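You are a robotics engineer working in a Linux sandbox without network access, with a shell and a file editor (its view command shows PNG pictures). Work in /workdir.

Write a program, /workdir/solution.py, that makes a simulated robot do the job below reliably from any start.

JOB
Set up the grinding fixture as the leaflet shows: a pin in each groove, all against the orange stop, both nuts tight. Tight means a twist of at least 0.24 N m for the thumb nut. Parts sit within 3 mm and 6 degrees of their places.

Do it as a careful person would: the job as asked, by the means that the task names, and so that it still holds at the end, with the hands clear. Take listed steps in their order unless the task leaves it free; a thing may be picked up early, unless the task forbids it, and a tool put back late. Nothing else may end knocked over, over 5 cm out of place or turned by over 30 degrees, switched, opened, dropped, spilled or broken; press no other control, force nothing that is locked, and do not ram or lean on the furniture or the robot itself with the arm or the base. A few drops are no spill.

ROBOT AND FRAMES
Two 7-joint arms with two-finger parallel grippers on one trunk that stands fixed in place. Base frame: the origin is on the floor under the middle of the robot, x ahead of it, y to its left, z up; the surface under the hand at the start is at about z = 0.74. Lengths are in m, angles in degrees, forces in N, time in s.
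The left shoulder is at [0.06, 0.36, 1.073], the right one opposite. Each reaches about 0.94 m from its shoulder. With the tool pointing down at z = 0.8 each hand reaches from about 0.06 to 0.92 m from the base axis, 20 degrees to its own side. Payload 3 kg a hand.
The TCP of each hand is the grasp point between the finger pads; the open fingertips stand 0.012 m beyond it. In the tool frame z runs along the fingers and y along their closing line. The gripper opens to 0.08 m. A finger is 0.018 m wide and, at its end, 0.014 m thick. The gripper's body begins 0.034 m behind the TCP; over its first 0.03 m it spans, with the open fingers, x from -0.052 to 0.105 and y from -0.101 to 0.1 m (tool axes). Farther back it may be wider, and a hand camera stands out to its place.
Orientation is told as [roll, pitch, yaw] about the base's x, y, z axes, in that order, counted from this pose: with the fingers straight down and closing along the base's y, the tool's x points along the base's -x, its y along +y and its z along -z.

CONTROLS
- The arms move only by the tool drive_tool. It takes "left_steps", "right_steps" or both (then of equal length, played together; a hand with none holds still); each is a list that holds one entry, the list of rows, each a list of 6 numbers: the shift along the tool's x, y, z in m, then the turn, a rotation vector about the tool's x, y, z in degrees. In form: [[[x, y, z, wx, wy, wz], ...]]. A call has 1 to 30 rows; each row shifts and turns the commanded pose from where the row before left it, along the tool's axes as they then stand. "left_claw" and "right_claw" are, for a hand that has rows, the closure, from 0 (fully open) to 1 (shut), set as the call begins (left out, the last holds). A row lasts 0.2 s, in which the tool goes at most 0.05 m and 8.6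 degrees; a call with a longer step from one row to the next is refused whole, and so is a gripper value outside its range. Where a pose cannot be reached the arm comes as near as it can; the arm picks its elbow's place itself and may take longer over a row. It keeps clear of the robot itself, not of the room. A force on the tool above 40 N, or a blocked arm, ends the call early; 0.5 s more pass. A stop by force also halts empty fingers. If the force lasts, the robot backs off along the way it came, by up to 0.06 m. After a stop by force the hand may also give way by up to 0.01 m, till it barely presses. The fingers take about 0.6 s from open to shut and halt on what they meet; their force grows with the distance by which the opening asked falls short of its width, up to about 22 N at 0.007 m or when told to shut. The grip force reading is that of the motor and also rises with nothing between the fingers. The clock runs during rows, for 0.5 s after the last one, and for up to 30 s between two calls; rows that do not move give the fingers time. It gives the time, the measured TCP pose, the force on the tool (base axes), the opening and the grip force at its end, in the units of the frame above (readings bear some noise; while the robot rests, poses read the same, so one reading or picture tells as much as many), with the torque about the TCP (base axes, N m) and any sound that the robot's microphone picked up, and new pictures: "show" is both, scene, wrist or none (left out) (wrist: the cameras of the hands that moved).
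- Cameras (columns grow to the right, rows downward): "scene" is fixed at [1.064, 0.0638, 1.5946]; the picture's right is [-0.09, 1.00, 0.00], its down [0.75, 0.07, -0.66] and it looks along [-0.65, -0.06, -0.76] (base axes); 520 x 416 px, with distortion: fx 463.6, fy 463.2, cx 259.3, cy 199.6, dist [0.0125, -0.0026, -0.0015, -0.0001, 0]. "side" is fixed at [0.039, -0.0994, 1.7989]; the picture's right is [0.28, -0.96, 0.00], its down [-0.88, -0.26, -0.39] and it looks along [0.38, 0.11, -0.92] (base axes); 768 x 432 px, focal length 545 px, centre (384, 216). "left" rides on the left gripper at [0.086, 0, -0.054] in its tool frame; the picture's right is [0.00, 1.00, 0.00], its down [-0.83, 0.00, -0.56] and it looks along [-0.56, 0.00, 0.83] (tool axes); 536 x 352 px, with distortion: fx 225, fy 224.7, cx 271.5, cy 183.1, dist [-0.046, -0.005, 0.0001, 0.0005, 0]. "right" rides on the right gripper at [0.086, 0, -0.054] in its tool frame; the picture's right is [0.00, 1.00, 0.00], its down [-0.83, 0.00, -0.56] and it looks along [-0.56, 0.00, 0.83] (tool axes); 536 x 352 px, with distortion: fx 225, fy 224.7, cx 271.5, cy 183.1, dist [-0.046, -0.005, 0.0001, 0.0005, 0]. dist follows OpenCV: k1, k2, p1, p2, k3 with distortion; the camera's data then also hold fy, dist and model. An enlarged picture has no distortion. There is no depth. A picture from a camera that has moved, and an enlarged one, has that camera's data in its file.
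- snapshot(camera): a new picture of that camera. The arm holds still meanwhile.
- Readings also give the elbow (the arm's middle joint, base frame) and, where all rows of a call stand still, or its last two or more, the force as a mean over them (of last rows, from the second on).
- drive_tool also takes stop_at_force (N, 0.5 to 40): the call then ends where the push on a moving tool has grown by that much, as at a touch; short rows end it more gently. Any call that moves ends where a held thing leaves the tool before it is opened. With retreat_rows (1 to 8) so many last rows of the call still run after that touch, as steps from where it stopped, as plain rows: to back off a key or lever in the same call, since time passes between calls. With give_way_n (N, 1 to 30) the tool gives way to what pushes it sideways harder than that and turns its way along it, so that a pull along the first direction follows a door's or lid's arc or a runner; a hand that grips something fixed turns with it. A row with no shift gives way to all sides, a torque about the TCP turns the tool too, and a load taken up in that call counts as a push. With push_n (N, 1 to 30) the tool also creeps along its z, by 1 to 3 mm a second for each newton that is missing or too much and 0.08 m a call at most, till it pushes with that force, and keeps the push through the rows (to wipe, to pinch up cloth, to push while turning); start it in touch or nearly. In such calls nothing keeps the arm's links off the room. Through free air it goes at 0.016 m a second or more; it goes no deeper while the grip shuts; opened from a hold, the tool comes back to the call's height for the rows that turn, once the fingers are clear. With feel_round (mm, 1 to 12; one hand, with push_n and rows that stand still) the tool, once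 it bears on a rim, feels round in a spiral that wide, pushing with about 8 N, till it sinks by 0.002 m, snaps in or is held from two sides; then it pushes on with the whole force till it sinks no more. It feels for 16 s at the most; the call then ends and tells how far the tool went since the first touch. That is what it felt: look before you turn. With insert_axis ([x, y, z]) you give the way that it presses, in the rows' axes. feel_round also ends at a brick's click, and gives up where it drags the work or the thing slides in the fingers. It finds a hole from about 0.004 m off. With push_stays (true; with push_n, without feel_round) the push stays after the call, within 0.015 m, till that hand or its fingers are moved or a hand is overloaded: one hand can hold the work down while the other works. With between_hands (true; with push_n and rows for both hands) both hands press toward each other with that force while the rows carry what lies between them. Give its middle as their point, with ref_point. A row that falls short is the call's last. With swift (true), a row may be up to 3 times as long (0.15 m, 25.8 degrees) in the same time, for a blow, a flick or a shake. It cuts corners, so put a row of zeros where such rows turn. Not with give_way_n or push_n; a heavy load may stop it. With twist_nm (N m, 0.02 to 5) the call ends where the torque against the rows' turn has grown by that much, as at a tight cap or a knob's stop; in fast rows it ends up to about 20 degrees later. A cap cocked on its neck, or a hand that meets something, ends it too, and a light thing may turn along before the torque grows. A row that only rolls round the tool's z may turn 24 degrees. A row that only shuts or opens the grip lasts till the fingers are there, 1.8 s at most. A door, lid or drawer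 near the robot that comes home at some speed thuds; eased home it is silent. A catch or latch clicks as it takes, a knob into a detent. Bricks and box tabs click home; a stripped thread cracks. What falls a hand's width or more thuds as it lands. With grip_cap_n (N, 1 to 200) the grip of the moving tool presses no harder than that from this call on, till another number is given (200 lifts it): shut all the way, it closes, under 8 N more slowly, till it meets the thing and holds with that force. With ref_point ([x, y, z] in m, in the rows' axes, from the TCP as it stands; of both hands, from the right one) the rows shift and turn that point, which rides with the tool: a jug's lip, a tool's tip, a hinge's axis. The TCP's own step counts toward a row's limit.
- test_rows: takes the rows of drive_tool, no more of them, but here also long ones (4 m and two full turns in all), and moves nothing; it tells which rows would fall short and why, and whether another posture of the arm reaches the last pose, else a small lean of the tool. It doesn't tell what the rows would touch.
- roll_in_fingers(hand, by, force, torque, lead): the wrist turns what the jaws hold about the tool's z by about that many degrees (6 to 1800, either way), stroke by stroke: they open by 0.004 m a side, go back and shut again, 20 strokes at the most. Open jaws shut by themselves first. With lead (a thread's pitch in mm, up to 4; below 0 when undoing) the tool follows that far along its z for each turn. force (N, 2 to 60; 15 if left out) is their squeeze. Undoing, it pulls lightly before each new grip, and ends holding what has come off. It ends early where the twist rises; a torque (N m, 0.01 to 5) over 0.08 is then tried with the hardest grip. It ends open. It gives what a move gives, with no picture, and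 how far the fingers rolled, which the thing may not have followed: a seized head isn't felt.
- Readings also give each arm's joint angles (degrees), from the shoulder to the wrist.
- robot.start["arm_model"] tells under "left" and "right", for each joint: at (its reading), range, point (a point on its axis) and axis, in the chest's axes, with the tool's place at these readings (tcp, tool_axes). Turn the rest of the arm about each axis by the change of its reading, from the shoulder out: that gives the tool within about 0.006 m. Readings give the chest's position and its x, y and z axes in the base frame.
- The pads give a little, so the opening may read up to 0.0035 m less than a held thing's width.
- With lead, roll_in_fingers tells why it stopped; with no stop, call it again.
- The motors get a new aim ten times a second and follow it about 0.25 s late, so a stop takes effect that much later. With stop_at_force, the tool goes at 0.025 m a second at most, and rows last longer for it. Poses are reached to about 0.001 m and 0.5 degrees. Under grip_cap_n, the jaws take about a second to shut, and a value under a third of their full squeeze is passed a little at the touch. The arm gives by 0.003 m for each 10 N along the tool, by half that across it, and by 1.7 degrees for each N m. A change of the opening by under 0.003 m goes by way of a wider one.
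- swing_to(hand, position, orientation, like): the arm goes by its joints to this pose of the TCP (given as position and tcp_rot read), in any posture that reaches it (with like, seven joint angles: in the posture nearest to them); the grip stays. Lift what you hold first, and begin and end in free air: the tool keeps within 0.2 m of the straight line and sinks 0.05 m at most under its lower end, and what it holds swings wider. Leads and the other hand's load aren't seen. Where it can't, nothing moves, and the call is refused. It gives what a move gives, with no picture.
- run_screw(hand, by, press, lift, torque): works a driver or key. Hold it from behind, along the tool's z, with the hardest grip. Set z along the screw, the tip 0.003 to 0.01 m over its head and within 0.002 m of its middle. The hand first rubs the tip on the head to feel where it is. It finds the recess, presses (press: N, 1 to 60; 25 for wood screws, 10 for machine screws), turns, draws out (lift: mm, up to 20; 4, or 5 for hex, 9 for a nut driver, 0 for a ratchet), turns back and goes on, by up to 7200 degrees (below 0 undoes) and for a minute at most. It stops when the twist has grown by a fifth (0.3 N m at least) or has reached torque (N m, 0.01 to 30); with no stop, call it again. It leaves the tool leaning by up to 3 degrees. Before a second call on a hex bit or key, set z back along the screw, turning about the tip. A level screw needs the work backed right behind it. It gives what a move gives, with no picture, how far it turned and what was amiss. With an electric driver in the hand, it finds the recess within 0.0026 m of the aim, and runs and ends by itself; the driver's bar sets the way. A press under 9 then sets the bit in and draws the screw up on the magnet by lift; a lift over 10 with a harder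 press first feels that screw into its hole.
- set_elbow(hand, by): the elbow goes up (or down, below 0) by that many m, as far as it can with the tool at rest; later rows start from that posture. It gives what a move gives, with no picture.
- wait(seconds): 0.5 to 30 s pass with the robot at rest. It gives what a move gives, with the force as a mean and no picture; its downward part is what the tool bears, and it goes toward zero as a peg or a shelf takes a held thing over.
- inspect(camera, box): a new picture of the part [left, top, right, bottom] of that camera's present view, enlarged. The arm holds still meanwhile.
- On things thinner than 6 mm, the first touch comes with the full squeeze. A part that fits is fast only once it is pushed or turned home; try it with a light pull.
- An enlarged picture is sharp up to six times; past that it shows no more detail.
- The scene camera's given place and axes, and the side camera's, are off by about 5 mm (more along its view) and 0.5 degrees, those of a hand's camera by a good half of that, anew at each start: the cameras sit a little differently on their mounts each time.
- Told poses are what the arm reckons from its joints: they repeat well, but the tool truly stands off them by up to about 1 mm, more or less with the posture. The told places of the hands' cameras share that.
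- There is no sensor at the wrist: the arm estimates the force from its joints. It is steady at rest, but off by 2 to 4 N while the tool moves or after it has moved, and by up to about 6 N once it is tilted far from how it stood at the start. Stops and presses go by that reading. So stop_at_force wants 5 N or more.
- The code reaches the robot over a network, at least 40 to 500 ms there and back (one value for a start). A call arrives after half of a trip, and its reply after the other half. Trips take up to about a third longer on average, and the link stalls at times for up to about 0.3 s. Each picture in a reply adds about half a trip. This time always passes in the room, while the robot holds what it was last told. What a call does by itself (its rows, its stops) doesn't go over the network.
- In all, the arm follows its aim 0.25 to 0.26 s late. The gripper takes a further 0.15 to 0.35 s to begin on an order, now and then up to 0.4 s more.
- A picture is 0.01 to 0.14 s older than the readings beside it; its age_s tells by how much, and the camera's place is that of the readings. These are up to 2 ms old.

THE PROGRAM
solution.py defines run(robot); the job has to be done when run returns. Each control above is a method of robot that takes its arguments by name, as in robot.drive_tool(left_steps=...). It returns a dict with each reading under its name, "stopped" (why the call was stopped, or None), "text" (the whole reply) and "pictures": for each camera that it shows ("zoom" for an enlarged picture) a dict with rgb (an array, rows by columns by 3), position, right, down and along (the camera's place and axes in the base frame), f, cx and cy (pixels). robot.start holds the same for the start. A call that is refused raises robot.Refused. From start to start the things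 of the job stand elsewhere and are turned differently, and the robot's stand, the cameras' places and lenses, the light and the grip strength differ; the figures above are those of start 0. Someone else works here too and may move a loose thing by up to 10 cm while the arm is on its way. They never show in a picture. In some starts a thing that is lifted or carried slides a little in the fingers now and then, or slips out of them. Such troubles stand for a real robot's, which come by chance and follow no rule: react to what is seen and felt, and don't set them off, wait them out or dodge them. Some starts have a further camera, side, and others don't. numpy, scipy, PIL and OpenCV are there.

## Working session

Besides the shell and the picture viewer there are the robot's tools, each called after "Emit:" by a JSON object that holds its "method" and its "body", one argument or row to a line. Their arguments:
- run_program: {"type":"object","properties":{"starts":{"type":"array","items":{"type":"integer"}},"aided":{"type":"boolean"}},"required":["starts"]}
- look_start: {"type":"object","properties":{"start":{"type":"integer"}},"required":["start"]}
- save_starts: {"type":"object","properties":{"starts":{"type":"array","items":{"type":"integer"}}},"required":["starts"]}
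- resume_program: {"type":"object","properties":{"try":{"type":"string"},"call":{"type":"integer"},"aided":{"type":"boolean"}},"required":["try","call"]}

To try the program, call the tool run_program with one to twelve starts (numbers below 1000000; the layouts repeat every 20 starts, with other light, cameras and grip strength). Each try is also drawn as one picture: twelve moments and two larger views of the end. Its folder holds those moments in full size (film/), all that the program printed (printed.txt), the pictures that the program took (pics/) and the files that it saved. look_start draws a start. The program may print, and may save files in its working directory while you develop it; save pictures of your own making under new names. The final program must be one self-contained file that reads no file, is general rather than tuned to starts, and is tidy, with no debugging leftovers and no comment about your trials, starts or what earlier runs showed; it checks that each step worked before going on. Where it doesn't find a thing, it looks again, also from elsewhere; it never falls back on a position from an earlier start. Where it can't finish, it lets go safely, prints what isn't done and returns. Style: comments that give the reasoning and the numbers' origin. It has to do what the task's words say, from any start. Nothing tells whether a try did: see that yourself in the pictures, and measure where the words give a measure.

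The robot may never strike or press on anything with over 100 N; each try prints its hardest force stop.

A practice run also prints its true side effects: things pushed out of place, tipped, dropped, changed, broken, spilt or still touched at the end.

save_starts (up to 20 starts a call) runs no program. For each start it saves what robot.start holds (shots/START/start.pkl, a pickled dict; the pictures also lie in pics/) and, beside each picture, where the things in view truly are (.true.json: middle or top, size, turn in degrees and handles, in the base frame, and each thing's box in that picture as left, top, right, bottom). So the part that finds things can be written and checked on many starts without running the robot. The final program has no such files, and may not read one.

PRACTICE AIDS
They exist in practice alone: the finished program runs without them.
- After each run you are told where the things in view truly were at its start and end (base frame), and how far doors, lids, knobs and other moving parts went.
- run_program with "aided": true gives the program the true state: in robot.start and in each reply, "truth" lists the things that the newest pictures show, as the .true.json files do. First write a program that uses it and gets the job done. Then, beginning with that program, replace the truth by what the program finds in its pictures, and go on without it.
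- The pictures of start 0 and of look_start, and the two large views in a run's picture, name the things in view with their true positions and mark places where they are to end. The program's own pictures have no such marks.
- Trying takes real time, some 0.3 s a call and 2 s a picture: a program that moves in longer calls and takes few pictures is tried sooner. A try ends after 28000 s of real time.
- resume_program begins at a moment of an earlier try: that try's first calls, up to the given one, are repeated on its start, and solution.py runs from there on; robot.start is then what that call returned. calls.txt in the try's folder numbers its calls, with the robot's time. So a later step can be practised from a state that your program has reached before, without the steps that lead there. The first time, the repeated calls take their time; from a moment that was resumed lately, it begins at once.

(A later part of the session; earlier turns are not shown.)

```bash
cd /workdir && cat src/i_job.py
```

```text
# ---------------------------------------------------------------------------------------------
# Handling parts
# ---------------------------------------------------------------------------------------------

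def mistaken(view, shape, pose):
    """Whether a bar that fits most of its edges is shifted along its length, or lies another way up."""
    if shape.kind is VEE and pose[2, 3] < TABLE + 0.002:
        # Over 0.55 of the grooves' rims show when they are on top, and under 0.2 when they are not.
        if (fit_pose([view], MARKS[VEE], pose, (0.001, 0, 0, 0, 0, 0))[1] > 0.35) != (shape is VEE):
            return True
    ends = view.project(apply(pose, [(a * (shape.size[0] / 2 - 0.004), 0, shape.size[2]) for a in (-1, 1)]))
    bare = sample(colour_classes(view), ends[None])[0, :, BARE] > 0.8
    glaring = sample(view.rgb, ends[None])[0, :, 0] > 230      # a highlight on brass has lost its colour
    return shape in (VEE, BRASS, STOP) and (view.inside(ends) & bare & ~glaring).any()


class Handling(Workplace):
    def take(self, hand, part, pose, grip):
        """Shut the fingers, which are round the part."""
        shape = part.shape
        hand.set_fingers(0)
        if not hand.holds(shape):
            hand.set_fingers(shape.size[1] + 2 * PLAY)
            part.lose(pose)
            raise Trouble("the fingers missed the %s" % shape.name)
        # The pads have brought the part to their middle and, if it is long, into line.
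        held = inverse(hand.pose) @ pose
        middle = apply(held, grip[:3, 3])
        hand.held = shift(y=-middle[1]) @ held if shape.round else shift(middle[0], 0, middle[2]) @ inverse(grip)
        hand.part, part.pose, part.hand, part.grip = part, None, hand, grip

    def pick(self, part, plan):
        """Measure the part from above and from near by, and take it."""
        hand, shape, pose = plan.hand, part.shape, plan.pick
        others, turning, views = self.blockers(part), 0 if shape.round else 3, []

        def measure(margin, reach):
            views.append(hand.look_at(shape, pose, margin))
            start, _ = search_pose(views[-1], shape, pose, reach, others)
            spread = (0.002, 0.002, 0.0003 if pose[2, 3] < TABLE + 0.002 else 0.0007, 0, 0, turning)
            fitted, _ = best_fit(views, shape, [start, pose], spread, others)
            share = best_fit(views[-1:], shape, [fitted], spread, others)[1]
            keep('pick', views[-1:], shape.kind, fitted @ shape.upright, share=share)  # DEV
            dev('LOOK%d' % len(views), shape.name, share, delta(pose, fitted))  # DEV
            if share < SEEN or mistaken(views[-1], shape, fitted):
                part.lose(pose)
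                raise Trouble("the %s is not where it was" % shape.name)
            return fitted

        dev('PLAN', shape.name, hand.side, plan.cost, plan.grip[:3, 3] * 1e3, 'lean', np.degrees(np.arcsin(-plan.grip[0, 2])), 'at', pose[:3, 3] * 1e3)  # DEV
        top = corners(part.boxes)[:, 2].max() + 0.01
        self.travel(hand, over(pose @ plan.grip, top), shape.size[1] + 2 * PLAY)
        pose = measure(0.012, (0.001, 0.002, 0, 0, 0, 1) if shape is PIN else (0.007, 0.007, 0, 0, 0, turning))
        if hand.move(over(pose @ plan.grip, top), raised(pose @ plan.grip, 0.028)):
            raise Trouble("the hand met something above the %s" % shape.name)
        if shape.size[2] < 0.1:          # the top of a bar on its end is too near to be measured from here
            pose = measure(0.004, (0,) * 6)
        part.pose = pose
        if hand.move(pose @ plan.grip, step=0.01, stop_at_force=10):
            part.lose(pose)
            raise Trouble("the hand met something at the %s" % shape.name)
        self.take(hand, part, pose, plan.grip)

    def still_in_grip(self, hand, goal):
        """Measure the part's pose in the fingers, where it may have slid or tilted; False if too far for the goal."""
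        shape, expected = hand.part.shape, hand.pose @ hand.held
        view = hand.look_at(shape, expected, 0.012)
        slid, _ = max((search_pose(view, shape, raised(hand.pose @ turn(y=tilt) @ hand.held, -0.006), (0, 0, 0.006, 0, 0, 0))
                       for tilt in ((0,) if shape.round else np.arange(-10, 10.1, 0.5))), key=lambda each: each[1])
        spread = (0.0005, 0.001, 0.0005, 0.5, 1, 0 if shape.round else 2)
        fits = [fit_pose([view], shape, start, spread, windows=(1, 0.7, 0.5, 0.4, 0.4)) for start in (expected, slid)]
        pose, share = fits[int(fits[1][1] > fits[0][1] + 0.05)]
        keep('held', [view], shape, pose, share=share, prior=expected)  # DEV
        dev('HELD', shape.name, fits[0][1], fits[1][1], delta(expected, pose))  # DEV
        if share < 0.4:
            return False
        hand.held = inverse(hand.pose) @ pose
        change = hand.held @ hand.part.grip
        tilt = np.linalg.norm(rotation_vector(change))
        room = easiest(hand, shape, [goal], inverse(hand.held), self.obstacles())[0] < np.inf
        return np.linalg.norm(change[:3, 3]) < 0.008 and tilt < (9 if room else 4)

    def let_go(self, hand):
        part, hand.part = hand.part, None
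        part.pose = hand.pose @ hand.held
        hand.set_fingers(part.shape.size[1] + 2 * PLAY)

    def free_places(self, shape, near):
        """Poses on the bare table with room for the fingers all round, the handiest first."""
        relief, hull = Relief(self.obstacles(), 0.028), surface(shape.boxes)
        spots = itertools.product(np.arange(0.33, 0.80, 0.025), np.arange(-0.5, 0.51, 0.025))
        plate = self.fixed[PLATE][:2, 3]
        for spot in sorted(spots, key=lambda xy: np.linalg.norm(xy - near[:2]) + 0.7 * np.linalg.norm(xy - plate)):
            for yaw in (0,) if shape.round else (0, 90, 45, 135):
                pose = flat(*spot, TABLE, yaw)
                points = apply(pose, hull)
                if relief.under(points).max() == TABLE and self.inland(points).min() > 0.025:
                    yield pose

    def put_down(self, hand, onward=None):
        """Set the held part on a free bit of table; onward gives the plan for its next move from a place."""
        part, grip, obstacles = hand.part, inverse(hand.held), self.obstacles()
        shape = part.shape
        # Fingertips that reach under the part stay 1.5 mm above the table: on it they would jam as they open.
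        lift = 0.0015 - corners(hand_boxes(grip, 0)[:6])[:, 2].min()
        grip = raised(grip, max(0, lift))
        options = []
        for place in itertools.islice(self.free_places(shape, (hand.pose @ hand.held)[:3, 3]), 300):
            turns = [place @ turn(z=yaw) for yaw in range(0, 360, 15 if shape.round else 180)]
            cost, place = easiest(hand, shape, turns, grip, obstacles)
            if onward and cost < np.inf:
                cost += onward(shape, place, obstacles).cost / 2
            options.append((cost + len(options) / 20, place))
            if min(cost for cost, _ in options) < 2 + len(options) / 20:
                break
        cost, place = min(options, key=lambda option: option[0], default=(np.inf, None))
        if cost == np.inf:
            raise Trouble("there is no room to put the %s down" % shape.name)
        dev('PUT', shape.name, cost, len(options), place[:3, 3] * 1e3, heading(place))  # DEV
        self.travel(hand, raised(place @ grip, CARRY_HEIGHT))
        hand.move(raised(place @ grip, np.clip(lift, -0.002, 0)), step=0.002, stop_at_force=6)
        self.let_go(hand)
        part.pose = flat(*part.pose[:2, 3], TABLE, heading(part.pose))
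        hand.move(over(hand.pose, corners(part.boxes)[:, 2].max() + 0.01))

    def unload(self, hand):
        """Put the load down; if it cannot be carried, lower it till it is borne and let go of it there."""
        part = hand.part
        try:
            self.put_down(hand)
        except Trouble:
            if hand.part:
                hand.move(raised(hand.pose, TABLE - hand.pose[2, 3]), step=0.002, stop_at_force=6)
                self.let_go(hand)
                part.lose(part.pose)
                hand.move(over(hand.pose))

    def nudge(self, part, plan, opening):
        """Push or draw the part along what it lies on."""
        hand = plan.hand
        self.travel(hand, over(plan.pick @ plan.grip), opening)
        view = hand.look_at(part.shape, part.pose, 0.012)
        pose, _ = search_pose(view, part.shape, part.pose, (0.005, 0.005, 0, 0, 0, 3), self.blockers(part))
        pose, share = fit_pose([view], part.shape, pose, (0.002, 0.002, 0, 0, 0, 2), self.blockers(part))
        keep('nudge', [view], part.shape.kind, pose @ part.shape.upright, share=share)  # DEV
        dev('NUDGE', part.shape.name, hand.side, plan.cost, share, delta(part.pose, pose), delta(plan.pick, plan.place))  # DEV
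        way = plan.place[:3, 3] - plan.pick[:3, 3]
        start = pose @ plan.grip
        on_top = corners(hand_boxes(plan.grip, opening)[:6])[:, 2].min() > part.shape.size[2]
        care = {"push_n": 15} if on_top else {"stop_at_force": 25}       # the push has 2 s to build up
        if share < SEEN or hand.move(raised(start, 0.03)) or hand.move(start, step=0.005, stop_at_force=8) \
                or hand.move(*[start] * 10, shift(*way + 0.002 * unit(way)) @ start, step=0.003, **care):
            part.lose(part.pose)
            raise Trouble("the %s could not be pushed clear" % part.shape.name)
        part.pose = shift(*way) @ pose
        hand.move(shift(*0.01 * UP - 0.003 * unit(way)) @ hand.pose, over(hand.pose))

    def shift_aside(self, part, onward=None):
        """Bring a part that cannot go on from where it lies to a better place, or clear the way to it."""
        obstacles = self.obstacles(part)
        plan = plan_move(self.hands, part.shape, part.pose, None, obstacles)
        if plan.cost > 8 and part.pose[2, 2] > 0.98:
            push, opening = plan_nudge(self.hands, part.shape, part.pose, obstacles,
                                       lambda pose: self.inland(corners(moved(pose, part.shape.boxes))).min() > 0.01)
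            if push.cost < plan.cost + 8:
                return self.nudge(part, push, opening)
        if plan.hand:
            self.pick(part, plan)
            return self.put_down(plan.hand, onward)
        loose = [each for each in self.parts if each is not part and each.boxes and not each.placed]
        for neighbour in sorted(loose, key=lambda each: clearance(each.boxes, part.boxes))[:3]:
            plan = plan_move(self.hands, neighbour.shape, neighbour.pose, None, self.obstacles(neighbour))
            if plan.hand and clearance(neighbour.boxes, part.boxes) < 0.03:
                self.pick(neighbour, plan)
                return self.put_down(plan.hand)
        part.lose(part.pose)
        raise Trouble("no hand can get at the %s" % part.shape.name)

    def turn_over(self, part):
        """Give a fallen part a quarter turn toward the right way up."""
        def onward(shape, pose, obstacles):
            return Plan(0) if shape is shape.kind else plan_turn(self.hands, shape, pose, obstacles)[0]

        plan, before, after, frame = plan_turn(self.hands, part.shape, part.pose, self.obstacles(part))
        if plan.hand is None or part.pose[2, 2] < 0.997:
            return self.shift_aside(part, onward)
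        part.shape, part.pose = before, plan.pick
        self.pick(part, plan)
        part.shape, plan.hand.held = after, plan.hand.held @ frame
        self.put_down(plan.hand, onward)


# ---------------------------------------------------------------------------------------------
# The job
# ---------------------------------------------------------------------------------------------

HOLE_DEPTH = 0.012                               # of the dowel holes and of the slot
PIN_BED = 0.0179                                 # height of a pin's underside in its grooves
BRASS_BED = PIN_BED + 2 * PIN_RADIUS
COLLAR_BED = BRASS_BED + BRASS.size[2]
NUT_BED = COLLAR_BED + COLLAR.size[2]
PIN_SHORT = 0.022        # a pin is laid this far short of the stop, so that the fingers miss the other pins
THREAD = 0.0015                                  # pitch of the M10 studs
STROKE = 280                                     # the turn that the wrist makes at one grip
NUT_OPENING = 0.046
MOVES, SETBACKS = 12, 25                         # allowed for one part, and for the whole job


class Spot:
    """A place in the fixture: its pose in the plate's frame, and how high above that a part first engages."""

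    def __init__(self, kind, pose, entry):
        self.kind, self.pose, self.entry = kind, pose, entry
        self.part, self.moves = None, 0

    @property
    def filled(self):
        return self.part is not None and self.part.placed


def leaflet_order():
    sides = (-STUD_Y, STUD_Y)
    return [Spot(DOWEL, flat(x, y, -HOLE_DEPTH), HOLE_DEPTH) for x in (VEE_X, -VEE_X) for y in sides] \
        + [Spot(VEE, flat(x, 0, 0, 90), DOWEL.size[2] - HOLE_DEPTH) for x in (VEE_X, -VEE_X)] \
        + [Spot(STOP, flat(SLOT_X, 0, -HOLE_DEPTH, 90), HOLE_DEPTH)] \
        + [Spot(PIN, flat(SLOT_X - STOP.size[1] / 2 - PIN_LENGTH / 2, y, PIN_BED), 0.003) for y in GROOVES] \
        + [Spot(BRASS, flat(0, 0, BRASS_BED, 90), STUD_TOP - BRASS_BED)] \
        + [Spot(COLLAR, flat(0, y, COLLAR_BED), STUD_TOP - COLLAR_BED) for y in sides] \
        + [Spot(NUT, flat(0, y, NUT_BED), STUD_TOP - NUT_BED) for y in sides]


def deviation(part, goal):
    """How far the ends of the part's axis are from their places, along each of the goal's axes."""
    length, _, height = part.shape.size
    ends = np.array([(0, 0, 0), (0, 0, height)] if part.shape.round else [(-length / 2, 0, 0), (length / 2, 0, 0)])
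    return min((abs(apply(inverse(goal) @ part.pose @ turn(z=yaw), ends) - ends).max(0) for yaw in (0, 180)),
               key=np.linalg.norm)


def pin_tip(view, goal, blockers):
    """Where the stripes of light and shade along a laid pin end; None if the view does not show that."""
    along, across = np.meshgrid(np.arange(0.052, 0.079, 0.0001), np.linspace(-0.003, 0.003, 25))
    points = apply(goal, np.dstack([along, across, np.full(along.shape, 2 * PIN_RADIUS)]))
    ridge = points[12]
    if not view.inside(view.project(points)).all() or hidden(view.camera[:3, 3], ridge[along[12] < 0.0745], blockers).any():
        return None
    strip = sample(view.tone, view.project(points)).sum(2)
    strip -= strip.mean(0)
    pattern = strip[:, :80].mean(1)
    if pattern.std() < 6 * view.grain:   # a pin's stripes are over 10 times the grain, so it ends sooner
        return ridge[0]
    last = np.argmax(np.cumsum(pattern @ strip / (pattern @ pattern) - 0.4))
    return ridge[last] + 0.0006 * goal[:3, 0]            # the chamfer


class Job(Handling):
    def __init__(self, robot):
        super().__init__(robot)
        self.spots = leaflet_order()
        # Both nuts are made snug before either is made tight, so that the brass bar stays level.
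        self.tightening = list(itertools.product((False, True), reversed(self.spots_for(NUT))))
< truncated lines 264-312 >
    def confirm(self, hand, part, goal):
        """Look whether the part, let go of, lies in the goal, rather than caught above it."""
        shape = part.shape
        hand.move(over(hand.pose))
        if hand.opening < 0.005:         # shut fingers would hide it
            hand.set_fingers(0.05)
        views = [hand.look_at(shape, goal)]
        starts = [raised(goal, height) for height in ((0.007, 0.0035, 0) if shape in (VEE, BRASS) else (0,))]
        spread = (0.001, 0.001, 0.001, 1, 1, 0) if shape.round else (0.001, 0.001, 0.0002, 1, 0, 0.3)
        part.pose, share = best_fit(views, shape, starts, spread, self.blockers(part))
        keep('check', views, shape, part.pose, share=share, prior=goal)  # DEV
        dev('CHECK', shape.name, share, delta(goal, part.pose))  # DEV
        if share < SEEN or deviation(part, goal).max() > 0.003:
            part.lose(goal)
            raise Trouble("the %s is not in its place" % shape.name)
        part.placed = True

    def choose_part(self, spot):
        """Of the loose parts of the spot's kind, the one that is easiest to bring there."""
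        lay = self.lay(spot)
        loose = [part for part in self.parts if part.shape.kind is spot.kind
                 and not any(other.part is part for other in self.spots)]
        if not loose:                    # the survey missed it, so it has to be sought
            loose = [Part(spot.kind, None)]
            loose[0].lose(lay)
            self.parts += loose
        return min(loose, key=lambda part: 200 if part.pose is None or part.shape is not spot.kind else
                   min(99, plan_move(self.hands, part.shape, part.pose, lay, self.obstacles(part)).cost)
                   + np.linalg.norm(part.pose[:3, 3] - lay[:3, 3]))

    def advance(self, spot):
        """Make one move toward having the spot filled."""
        def fitting(shape, pose, obstacles):
            return plan_move(self.hands, shape, pose, self.lay(spot), obstacles)

        part = spot.part
        if part.shape is not spot.kind:
            return self.turn_over(part)
        if part.hand and self.finish_in_place(spot):
            return None
        plan = fitting(part.shape, part.pose, self.obstacles(part))
        if plan.hand is None or part.pose[2, 2] < 0.997:
            return self.shift_aside(part, fitting)
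        hand = plan.hand
        self.pick(part, plan)
        self.travel(hand, raised(plan.place @ inverse(hand.held), spot.entry + CARRY_HEIGHT))
        for _ in range(2):
            if not self.still_in_grip(hand, plan.place):
                break
            if self.insert(hand, plan.place, spot.entry):
                self.let_go(hand)
                if spot.kind is NUT:
                    return self.run_down(part, plan.place)
                if spot.kind is PIN:
                    return self.push_home(spot)
                if spot.kind is STOP and not self.press_stop(hand, hand.pose):
                    part.lose(plan.place)
                    raise Trouble("the stop is caught above its place")
                return self.confirm(hand, part, plan.place)
            hand.move(raised(plan.place @ inverse(hand.held), spot.entry + 0.014), step=0.01)
        self.put_down(hand, fitting)
        raise Trouble("the %s did not go in as it was held" % spot.kind.name)

    def finish_in_place(self, spot):
        """A part that was lost from sight may be in its place after all; returns whether it was."""
        part, goal = spot.part, self.goal(spot)
        along, across, height = deviation(part, goal)
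        if spot.kind is NUT and max(along, across) < 0.002 and height < spot.entry:
            self.travel(part.hand, raised(self.nut_tool(part), 0.03), NUT_OPENING)
            self.run_down(part, goal)
        elif spot.kind is PIN and across < 0.004 and height < 0.006 and along < 0.04:
            # That near to the middle of its grooves, a pin can only lie in them.
            part.pose = goal @ shift(x=(inverse(goal) @ part.pose)[0, 3])
            self.push_home(spot, afresh=True)
        elif spot.kind is STOP and max(along, across) < 0.006 and height < spot.entry + 0.003:
            plan = plan_move(self.hands, STOP, goal, goal, self.obstacles(part))
            if plan.hand:
                self.travel(plan.hand, over(plan.pick @ plan.grip))
                if self.press_stop(plan.hand, plan.pick @ plan.grip):
                    self.confirm(plan.hand, part, goal)
        else:
            part.placed = max(along, across, height) < 0.0025
        return part.placed

    # -- pins -----------------------------------------------------------------------------------

    def gap(self, pin):
        """Between the pin's tip and the stop."""
        stop = self.spots_for(STOP)[0].part
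        return abs(apply(inverse(stop.pose) @ pin.pose, (0, 0, PIN_RADIUS))[1]) - (PIN_LENGTH + STOP.size[1]) / 2

    def push_home(self, spot, afresh=False):
        """Push a laid pin along its grooves with the shut fingers till it touches the stop.

        The way is measured rather than felt: the least force that the arm feels would tilt the stop.
        """
        pin, hand, goal, gap = spot.part, spot.part.hand, self.goal(spot), self.gap(spot.part)
        tool = pin.grip if afresh else inverse(goal) @ hand.pose
        pads = apply(tool, surface(finger_boxes(0)[::3], 0.001))
        front = pads[abs(pads[:, 2] - PIN_RADIUS) < 0.0026, 0].max()
        end = (inverse(goal) @ pin.pose)[0, 3] - PIN_LENGTH / 2
        behind, home = (goal @ shift(x=end - front + way) @ tool for way in (-0.006, gap + (0 if afresh else 0.0005)))
        if afresh:
            self.travel(hand, over(behind), 0)
        if hand.move(behind, step=0.01, stop_at_force=10):
            pin.lose(goal)
            raise Trouble("the fingers met something behind the pin")
        hand.set_fingers(0)
        hand.move(home, step=0.004, stop_at_force=8)
        dev('PUSH', gap * 1e3, delta(home, hand.pose))  # DEV
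        hand.move(shift(*-0.006 * goal[:3, 0]) @ hand.pose)
        self.confirm(hand, pin, goal)

    def measure_gaps(self):
        """Measure the stop, and each pin against it within the same close-ups, so that the arm's error cancels."""
        stop, plate = self.spots_for(STOP)[0].part, self.fixed[PLATE]
        halves = [corners(moved(plate, [box((0.05, 0.09), (0, y), (PIN_BED, 0.03))])) for y in (-0.066, 0.066)]
        views, others = self.look_round(apply(plate, (0.06, 0, PIN_BED)), 0.075, 3, halves), self.blockers(stop)
        stop.pose, share = fit_pose(views, STOP, stop.pose, (0.001, 0.001, 0.0003, 3, 0.3, 0.5), others)
        keep('pins', views, STOP, stop.pose, share=share, pins=[self.goal(s) for s in self.spots_for(PIN)], plate_pose=self.fixed[PLATE])  # DEV
        dev('STOP', share, delta(self.goal(self.spots_for(STOP)[0]), stop.pose))  # DEV
        stops = [fit_pose([view], STOP, stop.pose, (0.002, 0.002, 0, 0, 0, 0.5), others, (1.5, 1, 0.6, 0.4, 0.3))[0]
                 for view in views]
        for spot in self.spots_for(PIN):
            pin = spot.part
            tips = [pin_tip(view, self.goal(spot), self.blockers(pin)) for view in views]
            gaps = [abs(apply(inverse(pose), tip)[1]) - STOP.size[1] / 2 for pose, tip in zip(stops, tips) if tip is not None]
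            dev('GAP', np.array(gaps) * 1e3, self.gap(pin) * 1e3)  # DEV
            if gaps:                     # the stop's shadow can make a gap look wider, but nothing makes it narrower
                pin.pose = self.goal(spot)
                pin.pose = pin.pose @ shift(x=self.gap(pin) - np.percentile(gaps, 30))

    def check_pins(self):
        """Close the gaps that are open: the stop has play in its slot, so a later pin may move it.

        A gap under 1.2 mm is within the error of measuring and the arm's least step.
        """
        for allowed in (0.0012, 0.0015, 0.0025):
            self.measure_gaps()
            short = [spot for spot in self.spots_for(PIN) if self.gap(spot.part) > allowed]
            if not short:
                return
            for spot in short:
                self.push_home(spot, afresh=True)
        raise Trouble("a pin does not stay against the stop")

    # -- nuts -----------------------------------------------------------------------------------

    def nut_tool(self, nut):
        """The tool round the nut, wound back to 140 degrees before the middle of the wrist's range."""
        position = apply(nut.pose, (0, 0, GRIPS[NUT][0][0] + 0.012))
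        return tool_pose(position, nut.hand.wrist(tool_pose(position, 0))[2] - nut.hand.sign * 45 + 140)

    def stroke(self, nut, angle, pace, twist=None):
        """Grip the nut anew and turn it clockwise, by pace degrees a row; returns whether the twist ended that."""
        hand = nut.hand
        if hand.opening < NUT_OPENING - 0.002:
            hand.set_fingers(NUT_OPENING)
        hand.move(self.nut_tool(nut))
        hand.set_fingers(0)
        if not hand.holds(NUT):
            hand.set_fingers(NUT_OPENING)
            nut.lose(nut.pose)
            raise Trouble("the thumb nut is not between the fingers")
        count = int(np.ceil(angle / pace))
        before = hand.yaw(hand.pose)  # DEV
        stopped = hand.call([[0, 0, THREAD * angle / 360 / count, 0, 0, angle / count]] * count + [STILL] * 2,
                            **({"twist_nm": twist} if twist else {}))
        dev('TURN', angle, before - hand.yaw(hand.pose), hand.reading[hand.side + '_moment'], hand.reading[hand.side + '_finger_force'], bool(stopped))  # DEV
        return "torque" in (stopped or "")

    def run_down(self, nut, seat):
        """Screw the nut down to its collar, but no farther: tightened alone it would tip the brass bar."""
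        hand, gap = nut.hand, nut.pose[2, 3] - seat[2, 3]
        nut.pose = raised(seat, gap)
        for _ in range(3):
            strokes = int(np.ceil((gap - 0.0004) / THREAD * 360 / STROKE))
            for _ in range(strokes):
                self.stroke(nut, (gap - 0.0004) / THREAD * 360 / strokes, 20)
                nut.pose = raised(nut.pose, -(gap - 0.0004) / strokes)
            hand.set_fingers(0.07)
            hand.move(raised(hand.pose, 0.02))
            view = hand.look_at(NUT, nut.pose, 0.014)
            pose, _ = search_pose(view, NUT, raised(seat, 0.005), (0, 0, 0.008, 0, 0, 0), pitch=0.0005)
            pose, share = fit_pose([view], NUT, pose, (0.0002, 0.0002, 0.001, 0, 0, 0))
            keep('nut', [view], NUT, pose, share=share, prior=seat)  # DEV
            dev('NUT', share, delta(seat, nut.pose), delta(seat, pose))  # DEV
            gap = pose[2, 3] - seat[2, 3]
            nut.pose = raised(seat, gap)
            if share < SEEN:
                break
            if gap < 0.0016:
                nut.pose, nut.placed = seat, True
                return
        nut.lose(seat)
        raise Trouble("the thumb nut does not run down")

    def tighten(self, nut, fully):
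        """Turn the nut till the twist rises; if fully, first as far as the pads can take it.

        The pads slip at 0.3 to 0.4 N m, which is over the 0.24 N m asked for and does the thread no harm.
        """
        hand = nut.hand
        self.travel(hand, raised(self.nut_tool(nut), 0.03), NUT_OPENING)
        for _ in range(4):
            if fully:
                self.stroke(nut, 100, 5)
            tight = self.stroke(nut, 60 if fully else STROKE / 2, 5, 0.28)
            if tight:
                break
        hand.set_fingers(NUT_OPENING)
        hand.move(over(hand.pose))
        if fully and not tight:
            raise Trouble("a thumb nut does not come tight")

    # -- the whole ------------------------------------------------------------------------------

    def recover(self):
        """After a setback: empty the hands, and find out where the fixture and all parts are now."""
        for hand in self.hands:
            if hand.part:
                self.unload(hand)
            if hand.askew > 30:
                self.park(hand)
        self.rack_measured = self.pins_checked = False
        self.measure_fixture()
        self.measure_rack()
        for spot in self.spots:
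            if spot.part and spot.part.pose is None:
                seats = [raised(self.goal(spot), height) for height in np.arange(0, spot.entry, 0.003)]
                seek(self, spot.part, seats + [self.lay(spot)])
        self.upset = False

    def step(self):
        """Do what is next, going by how things stand."""
        spot = next((spot for spot in self.spots if not spot.filled), None)
        if self.table is None:
            self.find_everything()
            self.upset = False
        elif self.upset:
            self.recover()
        elif spot and spot.kind is PIN and not self.rack_measured:
            self.measure_rack()
            self.rack_measured = True
        elif (not spot or spot.kind in (BRASS, COLLAR, NUT)) and not self.pins_checked:
            self.check_pins()
            self.pins_checked = True
        elif spot:
            spot.part, spot.moves = spot.part or self.choose_part(spot), spot.moves + 1
            area = moved(self.fixed[PLATE], [box(PLATE_X, PLATE_Y, (0, STUD_TOP))])
            strays = [part for part in self.parts
                      if not part.placed and part is not spot.part and clearance(part.boxes, area) < -0.002]
            if spot.part.pose is None:
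                self.recover()
            elif strays:
                self.shift_aside(strays[0])
            else:
                self.advance(spot)
        else:
            fully, spot = self.tightening[0]
            dev('TIGHTEN at call', DEV_CALLS[0])  # DEV
            self.tighten(spot.part, fully)
            self.tightening.pop(0)

    def work(self):
        setbacks = 0
        while self.tightening and setbacks < SETBACKS and max(spot.moves for spot in self.spots) <= MOVES:
            try:
                self.step()
            except (Trouble, self.robot.Refused) as trouble:
                print("Setback: %s." % trouble)
                dev('TROUBLE', trouble)  # DEV
                setbacks, self.upset = setbacks + 1, True

    def withdraw(self):
        """Leave nothing in the hands, and take them away from the table."""
        for hand in sorted(self.hands, key=lambda each: each.part is None):
            try:
                if hand.part:
                    self.unload(hand)
                self.park(hand)
            except (Trouble, self.robot.Refused) as trouble:
                print("Could not withdraw the %s hand: %s." % (hand.side, trouble))


def run(robot):
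    job = Job(robot)
    job.work()
    job.withdraw()
    missing = [spot.kind.name for spot in job.spots if not spot.filled]
    if missing:
        print("Not done: these are not fitted: %s." % ", ".join(missing))
    print("Not done: the nuts are not tight." if job.tightening else "The fixture is set up.")
```

```bash
cd /workdir && sed -n 262,314p src/i_job.py
```

```text
        # Both nuts are made snug before either is made tight, so that the brass bar stays level.
        self.tightening = list(itertools.product((False, True), reversed(self.spots_for(NUT))))
        self.upset = self.rack_measured = self.pins_checked = False

    def spots_for(self, kind):
        return [spot for spot in self.spots if spot.kind is kind]

    def goal(self, spot):
        return self.fixed[PLATE] @ spot.pose

    def lay(self, spot):
        """Where the part is let go of."""
        return self.goal(spot) @ shift(x=-PIN_SHORT if spot.kind is PIN else 0)

    def insert(self, hand, goal, entry):
        """Lower the held part into the goal; entry is how high above that it first engages."""
        shape = hand.part.shape
        seat = goal @ inverse(hand.held)
        for height in (0.007, 0.002):    # the second step takes up what the first one missed
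            hand.move(raised(seat, entry + height))
        dev('ABOVE', delta(raised(goal, entry + height), hand.pose @ hand.held))  # DEV
        # A nut only slides on as far as the first turn of the thread.
        allowed = entry - 0.0028 if shape is NUT else 0.0015

        def seated():
            dev('SEAT', shape.name, delta(goal, hand.pose @ hand.held))  # DEV
            return hand.pose[2, 3] - seat[2, 3] < allowed

        if shape is PIN:
            hand.move(seat, step=0.002, stop_at_force=8)
            return seated()
        for force in (8, 18):
            hand.move(raised(seat, -0.004), step=0.002, stop_at_force=force)
            if seated():
                return True
        hand.call([STILL] * 3, push_n=15, feel_round=2, insert_axis=(-UP @ hand.pose[:3, :3]).tolist())
        if not seated() and hand.pose[2, 3] - seat[2, 3] < entry - 0.003:
            hand.move(raised(shift(*(hand.pose - seat)[:2, 3]) @ seat, -0.004), step=0.002, stop_at_force=12)
        return seated()

    def press_stop(self, hand, seat):
        """Press on the stop with the shut fingers; returns whether it is home, which hardly shows from above.

        seat is the tool's pose when it holds the stop in the slot.
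        """
        touch = raised(seat, PLATE_TOP - HOLE_DEPTH + STOP.size[2] - corners(hand_boxes(seat, 0)[:6])[:, 2].min())
        hand.move(raised(touch, HOLE_DEPTH + 0.005))
        hand.set_fingers(0)
        hand.move(raised(touch, -0.003), step=0.002, stop_at_force=12)
        dev('PRESS', (hand.pose - touch)[:3, 3] * 1e3)  # DEV
        return hand.pose[2, 3] - touch[2, 3] < 0.002

    def confirm(self, hand, part, goal):
```

```bash
cd /workdir && cat src/e_hand.py src/f_plan.py
```

```text
# ---------------------------------------------------------------------------------------------
# One arm with its gripper and camera
# ---------------------------------------------------------------------------------------------

FULL_OPENING = 0.080
STILL = [0.0] * 6


class Hand:
    def __init__(self, robot, side):
        self.robot, self.side, self.reading = robot, side, robot.start
        self.sign = 1 if side == "left" else -1
        self.shoulder = np.array([0.06, self.sign * 0.36, 1.073])
        self.rest = tool_pose((0.36, self.sign * 0.41, 1.08), 0)      # clear of the other arm and the wall
        self.frame = np.eye(4)           # corrects this arm's reckoning so that both agree on the plate
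        self.lens = lens = robot.start["pictures"][side]
        camera = np.eye(4)
        camera[:3] = np.c_[lens["right"], lens["down"], lens["along"], lens["position"]]
        self.mount = inverse(self.pose) @ camera
        self.part, self.held = None, None                # what the fingers hold, and its pose in the tool's frame

    @property
    def pose(self):
        return self.frame @ self.told

    @property
    def told(self):
        pose = shift(*self.reading[self.side + "_position"])
        pose[:3, :3] = Rotation.from_euler("xyz", self.reading[self.side + "_tcp_rot"], degrees=True).as_matrix()
        return pose @ DOWNWARD

    @property
    def opening(self):
        return self.reading[self.side + "_grip_width"]

    def wrist(self, tool):
        """Distance from shoulder to wrist, and the last joint's turn from the middle of its range."""
        back = apply(tool, (0, 0, -0.207)) - self.shoulder       # link lengths from the arm's model
        wrist = back - 0.088 * unit(back - tool[:3, 2] * (back @ tool[:3, 2]))
        yaw = np.degrees(np.arctan2(-tool[0, 1], tool[1, 1]))
        azimuth = np.degrees(np.arctan2(back[1], back[0]))
        return np.linalg.norm(wrist), wrap(yaw - azimuth + self.sign * 45), azimuth

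    def yaw(self, tool):
        """The tool's yaw, counted the way round that the last joint can go."""
        _, joint, azimuth = self.wrist(tool)
        return joint + azimuth - self.sign * 45

    def strain(self, tool):
        """0 for an easy pose, more near the arm's limits (0.719 m, 164 degrees), infinite at them.

        Reaching far across counts too, since that is where the other arm rests.  A hand that lies
        nearly level may not point back toward its shoulder.
        """
        distance, joint, _ = self.wrist(tool)
        across = -self.sign * tool[1, 3]
        backward = tool[2, 2] > -0.7 and tool[:2, 2] @ unit(tool[:2, 3] - self.shoulder[:2]) < -0.2
        if not 0.225 < distance < 0.716 or abs(joint) > 152 or across > 0.22 or backward:
            return np.inf
        return max(0, distance - 0.675) / 0.01 + max(0, distance - 0.705) / 0.001 + max(0, 0.26 - distance) / 0.02 \
            + max(0, abs(joint) - 120) / 20 + max(0, across - 0.12) / 0.05

    def within_reach(self, tool):
        """The pose, drawn toward the shoulder as far as it takes to be an easy one."""
        while self.strain(tool) > 2 and tool[0, 3] > 0.3:
            tool = shift(*0.01 * unit(self.shoulder - tool[:3, 3]) * [1, 1, 0]) @ tool
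        return tool

    def between(self, start, end, step=0.045, count=None):
        """Poses along the straight line: so many, or else as many as the rows' limits ask for."""
        yaws = self.yaw(start), self.yaw(end)
        tilts = [turn(z=-yaw) @ pose for yaw, pose in zip(yaws, (start, end))]
        tilting = rotation_vector(inverse(tilts[0]) @ tilts[1])
        way = end[:3, 3] - start[:3, 3]
        angle = abs(yaws[1] - yaws[0]) + np.linalg.norm(tilting)
        count = count or int(max(np.linalg.norm(way) / step, angle / 8)) + 1
        poses = []
        for part in np.arange(1, count + 1) / count:
            poses.append(turn(z=yaws[0] + part * (yaws[1] - yaws[0])) @ tilts[0] @ turn(*part * tilting))
            poses[-1][:3, 3] = start[:3, 3] + part * way
        return poses

    def call(self, rows, opening=None, **options):
        """Play rows; returns why the call was stopped, or None."""
        if opening is not None:
            options[self.side + "_claw"] = float(np.clip(1 - opening / FULL_OPENING, 0, 1))
        for first in range(0, len(rows), 30):
            self.reading = self.robot.drive_tool(**{self.side + "_steps": [rows[first:first + 30]]}, **options)
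            trace(self, options)  # DEV
            stopped = self.reading["stopped"]
            if self.part and (stopped or not self.holds(self.part.shape)):
                self.check_load(stopped or "")
            if stopped:
                return stopped
        return None

    def check_load(self, stopped):
        """Once the fingers have had time to shut, they tell whether the load is still there."""
        if "left the tool" in stopped or not self.holds(self.part.shape):
            self.reading = self.robot.wait(seconds=1.5)
            if self.opening < 0.002:
                part, self.part = self.part, None
                part.lose(self.pose @ self.held)
                raise Trouble("the %s slipped out of the fingers" % part.shape.name)

    def holds(self, shape):
        """The pads give, so the opening reads up to 3.5 mm less than the width."""
        return -0.0042 < self.opening - shape.size[1] < 0.002

    def move(self, *goals, step=0.045, **options):
        """Go through the poses in straight lines; returns why that was stopped, or None.

        The rows start from the measured pose, so each move also takes up what the last one missed.
        The arm moves in whole steps of 1 mm and 0.5 degrees: asking for less would make it hunt.
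        """
        rows, last = [], self.pose
        turning = rotation_vector(goals[-1] @ inverse(last))
        end = goals[-1].copy() if np.linalg.norm(turning) > 3 else turn(*np.round(turning * 2) / 2) @ last
        end[:3, 3] = last[:3, 3] + np.round(goals[-1][:3, 3] - last[:3, 3], 3)
        for goal in (*goals[:-1], end):
            for pose in self.between(last, goal, step):
                change = inverse(last) @ pose
                rows.append([*change[:3, 3].tolist(), *rotation_vector(change).tolist()])
                last = pose
        return self.call(rows + [STILL] * 2, **options)

    def miss(self, goal):
        return np.linalg.norm(self.pose[:3, 3] - goal[:3, 3])

    @property
    def askew(self):
        """The third joint's turn, which takes the elbow out of the arm's upright plane."""
        return abs(self.reading[self.side + "_joint angles"][2])

    def raise_elbow(self):
        """From move to move the elbow drifts sideways, and there is a wall beside the table."""
        if self.askew > 20:
            self.reading = self.robot.set_elbow(hand=self.side, by=0.2)
            trace(self, 'ELBOW')  # DEV

    def swing_to_rest(self):
        """Go to rest by the joints, into the plain posture in which all links lie in one upright plane."""
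        azimuth = self.wrist(self.rest)[2]
        self.reading = self.robot.swing_to(hand=self.side, position=self.rest[:3, 3].tolist(), orientation=[0, 0, 0],
                                           like=[azimuth, -25, 0, 145, 0, 60, azimuth])
        trace(self, 'SWING')  # DEV

    def set_fingers(self, opening):
        self.call([STILL], opening)

    def look(self, points=None):
        """An enlarged picture of the points, or else of all that the camera sees above the fingers."""
        height, width = self.lens["rgb"].shape[:2]
        if points is None:
            return [self.picture([left, 0, left + 2 * width // 3, 2 * height // 3]) for left in (0, width // 3)]
        local = apply(inverse(self.pose @ self.mount), points)
        slopes = np.clip(local[:, :2] / np.maximum(local[:, 2:], 0.01), -1.5, 1.5)
        k1, k2 = self.lens.get("dist", (0, 0))[:2]
        square = (slopes ** 2).sum(1, keepdims=True)
        pixels = slopes * (1 + k1 * square + k2 * square ** 2) * self.lens["f"] + [self.lens["cx"], self.lens["cy"]]
        size = np.array([width, height])
        low, high = np.clip(pixels.min(0), 0, size), np.clip(pixels.max(0), 0, size)
        half = np.maximum(high - low, size / 6) / 2            # six times is as sharp as it gets
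        middle = np.clip((low + high) / 2, half, size - half)
        return self.picture(np.rint(np.r_[middle - half, middle + half]).astype(int).tolist())

    def picture(self, part):
        return View(self.robot.inspect(camera=self.side, box=part)["pictures"]["zoom"], self)

    def look_at(self, shape, pose, margin=0.008):
        return self.look(corners([(middle, half + margin) for middle, half in moved(pose, shape.boxes)]))


# ---------------------------------------------------------------------------------------------
# Choosing the arm and the grip
# ---------------------------------------------------------------------------------------------

class Part:
    """One of the loose things.  Its pose is None while it is in a hand or astray."""

    def __init__(self, shape, pose):
        self.shape, self.pose, self.placed = shape, pose, False
        self.last_seen, self.finds = None, []            # where it went astray, and where it seemed to be since
        self.hand, self.grip = None, None                # how it was held last

    @property
    def boxes(self):
        return [] if self.pose is None else moved(self.pose, self.shape.boxes)

    def lose(self, pose):
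        self.pose, self.last_seen, self.placed = None, pose[:3, 3], False


# For fitting each kind of part: the height of the fingertips above its underside, so that they stay
# clear of what it is set on or in; and where along its length it may be held.  The bars are heavy and
# are held near the middle.  A pin is held by its end, since no finger fits between the laid pins.
GRIPS = {DOWEL: ((0.016, 0.021), (0,)),
         VEE: ((0.007, 0.012), (0, -0.011, 0.011, -0.022, 0.022)),
         STOP: ((0.024, 0.029), (0, -0.012, 0.012, -0.024, 0.024, -0.036, 0.036)),
         PIN: ((-0.005, 0.0005), (-0.069, -0.071, -0.073)),
         BRASS: ((0.003, 0.006), (0, -0.011, 0.011, -0.022, 0.022)),
         COLLAR: ((0.003,), (0,)),
         NUT: ((0.006,), (0,))}
LEANS = (0, 10, 20, 30, 38, -10, -20, -30, -38)  # a lean takes the wrist nearer and so adds reach
PLAY = 0.0035                            # the open fingers' gap to each side of a part
TABLE_TOP = box((0, 1.5), (-1, 1), (TABLE - 0.1, TABLE - 0.001))


def grips(tips, offsets, leans, yaws):
    """(cost, tool pose in the part's frame), cheapest first; the first of each list costs nothing."""
    options = []
    for tip, offset, lean, yaw in itertools.product(tips, offsets, leans, yaws):
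        height = tip + 0.012 * np.cos(np.radians(lean)) + 0.009 * abs(np.sin(np.radians(lean)))
        cost = abs(tip - tips[0]) / 0.004 + abs(offset - offsets[0]) / 0.008 + max(lean / 10, -lean / 6)
        options.append((cost, tool_pose((offset, 0, height), yaw, lean)))
    return sorted(options, key=lambda option: option[0])


def fitting_grips(shape):
    """A nut is turned about the tool's axis, so the hand may not lean with it."""
    return grips(*GRIPS[shape], (0,) if shape is NUT else LEANS, (0, 180) if shape is PIN else (0,))


def moving_grips(shape, leans=LEANS):
    """Grips that only have to lift the part.  The pads must reach below the middle of a round side."""
    length, _, height = shape.size
    reach = 0 if shape.round else 0.072 if shape is PIN else min(0.35 * length, 0.036)
    if height > 0.1:                     # a bar on its end
        tips, reach = (height - 0.025,), 0
    elif (shape.kind.round or shape is PIN) and not shape.round:
        tips = max(0.001, height / 2 - 0.009), max(0.001, height / 2 - 0.004)
        reach = reach if shape is PIN else 0.35 * shape.kind.size[2]
    else:
        top = height - 0.008 * (shape.kind is NUT and shape is not NUT)      # upside down, its boss is on top
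        tips = (top / 4, top - 0.008)
    offsets = sorted(np.linspace(-reach, reach, 13 if shape is PIN else 7 if reach else 1), key=abs)
    return grips(tips, offsets, leans, (0, 180))


def quarter_turns(shape):
    """Ways to turn a fallen part about the closing line: (grip, shape afterwards, its frame in the present one).

    The hand leans one way to take the part and the other way to set it down.  Its camera lets it lean by
    28 degrees only to that side and the table ends the other lean, so gravity may have to do the last bit.
    A bar on its side or back needs two such turns, by way of standing on its end.
    """
    on_end = shape.size[2] > 0.1
    options = grips((shape.size[2] / 2 - 0.012,), np.array([0, -1, 1, -2, 2]) * 0.004, (70, 80), (0, 180)) \
        if on_end else moving_grips(shape, (-28, -20, -10))
    angle = SLANT if shape is NUT_ASLANT else 90
    middle = shape.upright @ shift(z=shape.kind.size[2] / 2)
    for short in (0, 5, 10, 15):
        for _, grip in options:
            way = np.sign(grip[1, 1]) * (-1 if on_end else 1)
            turning = turn(y=angle * way) @ turn(*rotation_vector(shape.upright))
            if 0.01 < abs(turning[2, 2]) < 0.99 or (turning[2, 2] < -0.5 and shape.kind in (VEE, NUT)):
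                continue                 # it would end aslant or upside down
            after = shape.kind if abs(turning[2, 2]) > 0.5 else shape.kind.tipped(turning)
            length, _, height = after.size
            sag = length / 2 * np.sin(np.radians(short))
            frame = shift(*middle[:3, 3]) @ turn(y=way * (short - angle)) @ shift(z=-height / 2 - sag)
            boxes = hand_boxes(inverse(frame) @ grip, shape.size[1])
            # It comes to rest if the tilt that is left is under half of what would topple it.
            if corners(boxes[:6])[:, 2].min() > 0.002 and corners(boxes[6:])[:, 2].min() > 0.0045 \
                    and short < np.degrees(np.arctan(length / height)) / 2:
                yield grip, after, frame


def likenesses(shape, pose):
    """The poses in which the part looks the same.  A part on its side has only the one."""
    on_side = abs(shape.upright[2, 2]) < 0.9
    return [pose @ turn(z=yaw) for yaw in (range(0, 360, 5) if shape.round else (0,) if on_side else (0, 180))]


def easiest(hand, shape, poses, grip, obstacles, opening=None):
    """(cost, pose) for the one of the part's poses where the hand has most room and reach."""
    best = np.inf, None
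    # The hand comes straight down, so its closing line should be level even where the part is not.
    strains = [hand.strain(tool) + abs(hand.wrist(tool)[1]) / 400 + 20 * abs(tool[2, 1]) for tool in np.array(poses) @ grip]
    for cost, pose in sorted(zip(strains, poses), key=lambda option: option[0]):
        if cost < best[0]:
            boxes = hand_boxes(pose @ grip, shape.size[1] + 2 * PLAY if opening is None else opening)
            fingers = clearance(boxes[:6], obstacles)
            body = clearance(boxes[6:], obstacles + [TABLE_TOP] + moved(pose, shape.boxes))
            if fingers > 0.001 and body > 0.003 and corners(boxes[:6])[:, 2].min() > TABLE:
                cost += max(0, 0.005 - fingers) / 0.001 + max(0, 0.012 - body) / 0.002
                best = min(best, (cost, pose), key=lambda option: option[0])
    return best


class Plan:
    """Which hand holds the part how (grip), and the part's poses at the pick and at the place."""

    def __init__(self, cost=np.inf, hand=None, grip=None, pick=None, place=None):
        self.cost, self.hand, self.grip, self.pick, self.place = cost, hand, grip, pick, place


def plan_move(hands, shape, start, goal, obstacles):
    """The easiest way to take a part from start to goal, or only to lift it if goal is None.

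    The cost is infinite if there is no way.
    """
    best = Plan()
    for hand in hands:
        for cost, grip in moving_grips(shape) if goal is None else fitting_grips(shape):
            if cost >= best.cost:
                break
            pick_cost, pick = easiest(hand, shape, likenesses(shape, start), grip, obstacles)
            place_cost, place = 0, None
            if goal is not None and cost + pick_cost < best.cost:
                # A pin's free end has to point at the stop.
                place_cost, place = easiest(hand, shape, [goal] if shape is PIN else likenesses(shape, goal),
                                            grip, obstacles)
            if cost + pick_cost + place_cost < best.cost:
                best = Plan(cost + pick_cost + place_cost, hand, grip, pick, place)
    return best


def plan_turn(hands, shape, pose, obstacles):
    """The easiest quarter turn: (plan of the pick, shape as it is taken, shape and frame afterwards)."""
    if shape.size[2] > 0.1 and abs(shape.upright[1, 2]) > 0.5:
        # A bar on its end has to be taken by the faces that are to be its sides.
        shape, pose = shape.kind.tipped(turn(z=90) @ turn(*rotation_vector(shape.upright))), pose @ turn(z=-90)
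    best = Plan(), shape, None, None
    for rank, (grip, after, frame) in enumerate(quarter_turns(shape)):
        for hand in hands if rank / 10 < best[0].cost else ():
            cost, pick = easiest(hand, shape, likenesses(shape, pose), grip, obstacles)
            if cost + rank / 10 < best[0].cost:
                best = Plan(cost + rank / 10, hand, grip, pick), shape, after, frame
    return best


def pushing_grips(shape, yaw, opening):
    """(cost, tool pose in the part's frame) for pushing the part toward yaw.

    The fingers stand 2 mm behind it; a push that is high or leans by more than 10 degrees might topple it.
    Or else they stand 3 mm above a part that neither rolls nor topples, to draw it along by friction;
    pointing ahead they would jam.
    """
    depth, height = shape.size[int(yaw % 180 > 0)], shape.size[2]
    sides = range(0, 360, 180 if opening else 90)
    for tip, aside, lean, side in itertools.product((0.002, min(shape.size) / 3), (0,) if opening else (0, -0.013, 0.013),
                                                    (0, 10), sides):
        grip = turn(z=yaw) @ tool_pose((-depth / 2, aside, tip + 0.013), side, lean)
        if side % 180 == 0 or aside == 0:
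            while clearance(hand_boxes(grip, opening)[:6], shape.boxes) < 0.002:
                grip = shift(*turn(z=yaw)[:3, 0] * -0.0005) @ grip
            yield tip / 0.004 + abs(aside) / 0.005 + lean / 10, grip
    if depth > 0.8 * height and (shape.round or shape.kind in (VEE, BRASS, STOP)):
        for cost, grip in grips((height + 0.003,), (0,), LEANS[:5], sides):
            if grip[0, 2] < 0.01 and abs(grip[1, 2]) < 0.2:
                yield 4 + cost, turn(z=yaw) @ shift(*-(apply(grip, (0, 0, 0.012)) * (1, 1, 0))) @ grip


def plan_nudge(hands, shape, pose, obstacles, on_table):
    """A push with the fingers that brings a hemmed-in part to where it can be taken.

    Returns the plan, whose place is the part's pose afterwards, and the opening: across a long part the
    fingers stand apart, so that it does not turn.
    """
    best, relief = (Plan(), 0), Relief(obstacles, 0)
    for yaw in range(0, 360, 30 if shape.round else 90):
        opening = 0.05 if yaw % 180 and shape.size[0] > 0.1 else 0
        way, pushes = (pose @ turn(z=yaw))[:3, 0], list(pushing_grips(shape, yaw, opening))
        for distance in (0.015, 0.022, 0.03, 0.045, 0.06, 0.08, 0.1, 0.12):
            end = shift(*distance * way) @ pose
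            if clearance(moved(raised(end, 0.002), shape.boxes), obstacles) < -0.0015 or not on_table(end):
                break
            falls = relief.under(end[:3, 3] + 0.005 * way) < end[2, 3] - 0.004       # then it has to be sought again
            taking = distance / 0.03 + 6 * falls + plan_move(hands, shape, end, None, obstacles).cost
            for cost, grip in pushes if taking < best[0].cost else ():
                for hand in hands:
                    total = taking + cost + max(
                        easiest(hand, shape, [shift(*part * distance * way) @ pose], grip, obstacles, opening)[0]
                        for part in (0, 0.5, 1))
                    if total < best[0].cost:
                        best = Plan(total, hand, grip, pose, end), opening
    return best
```

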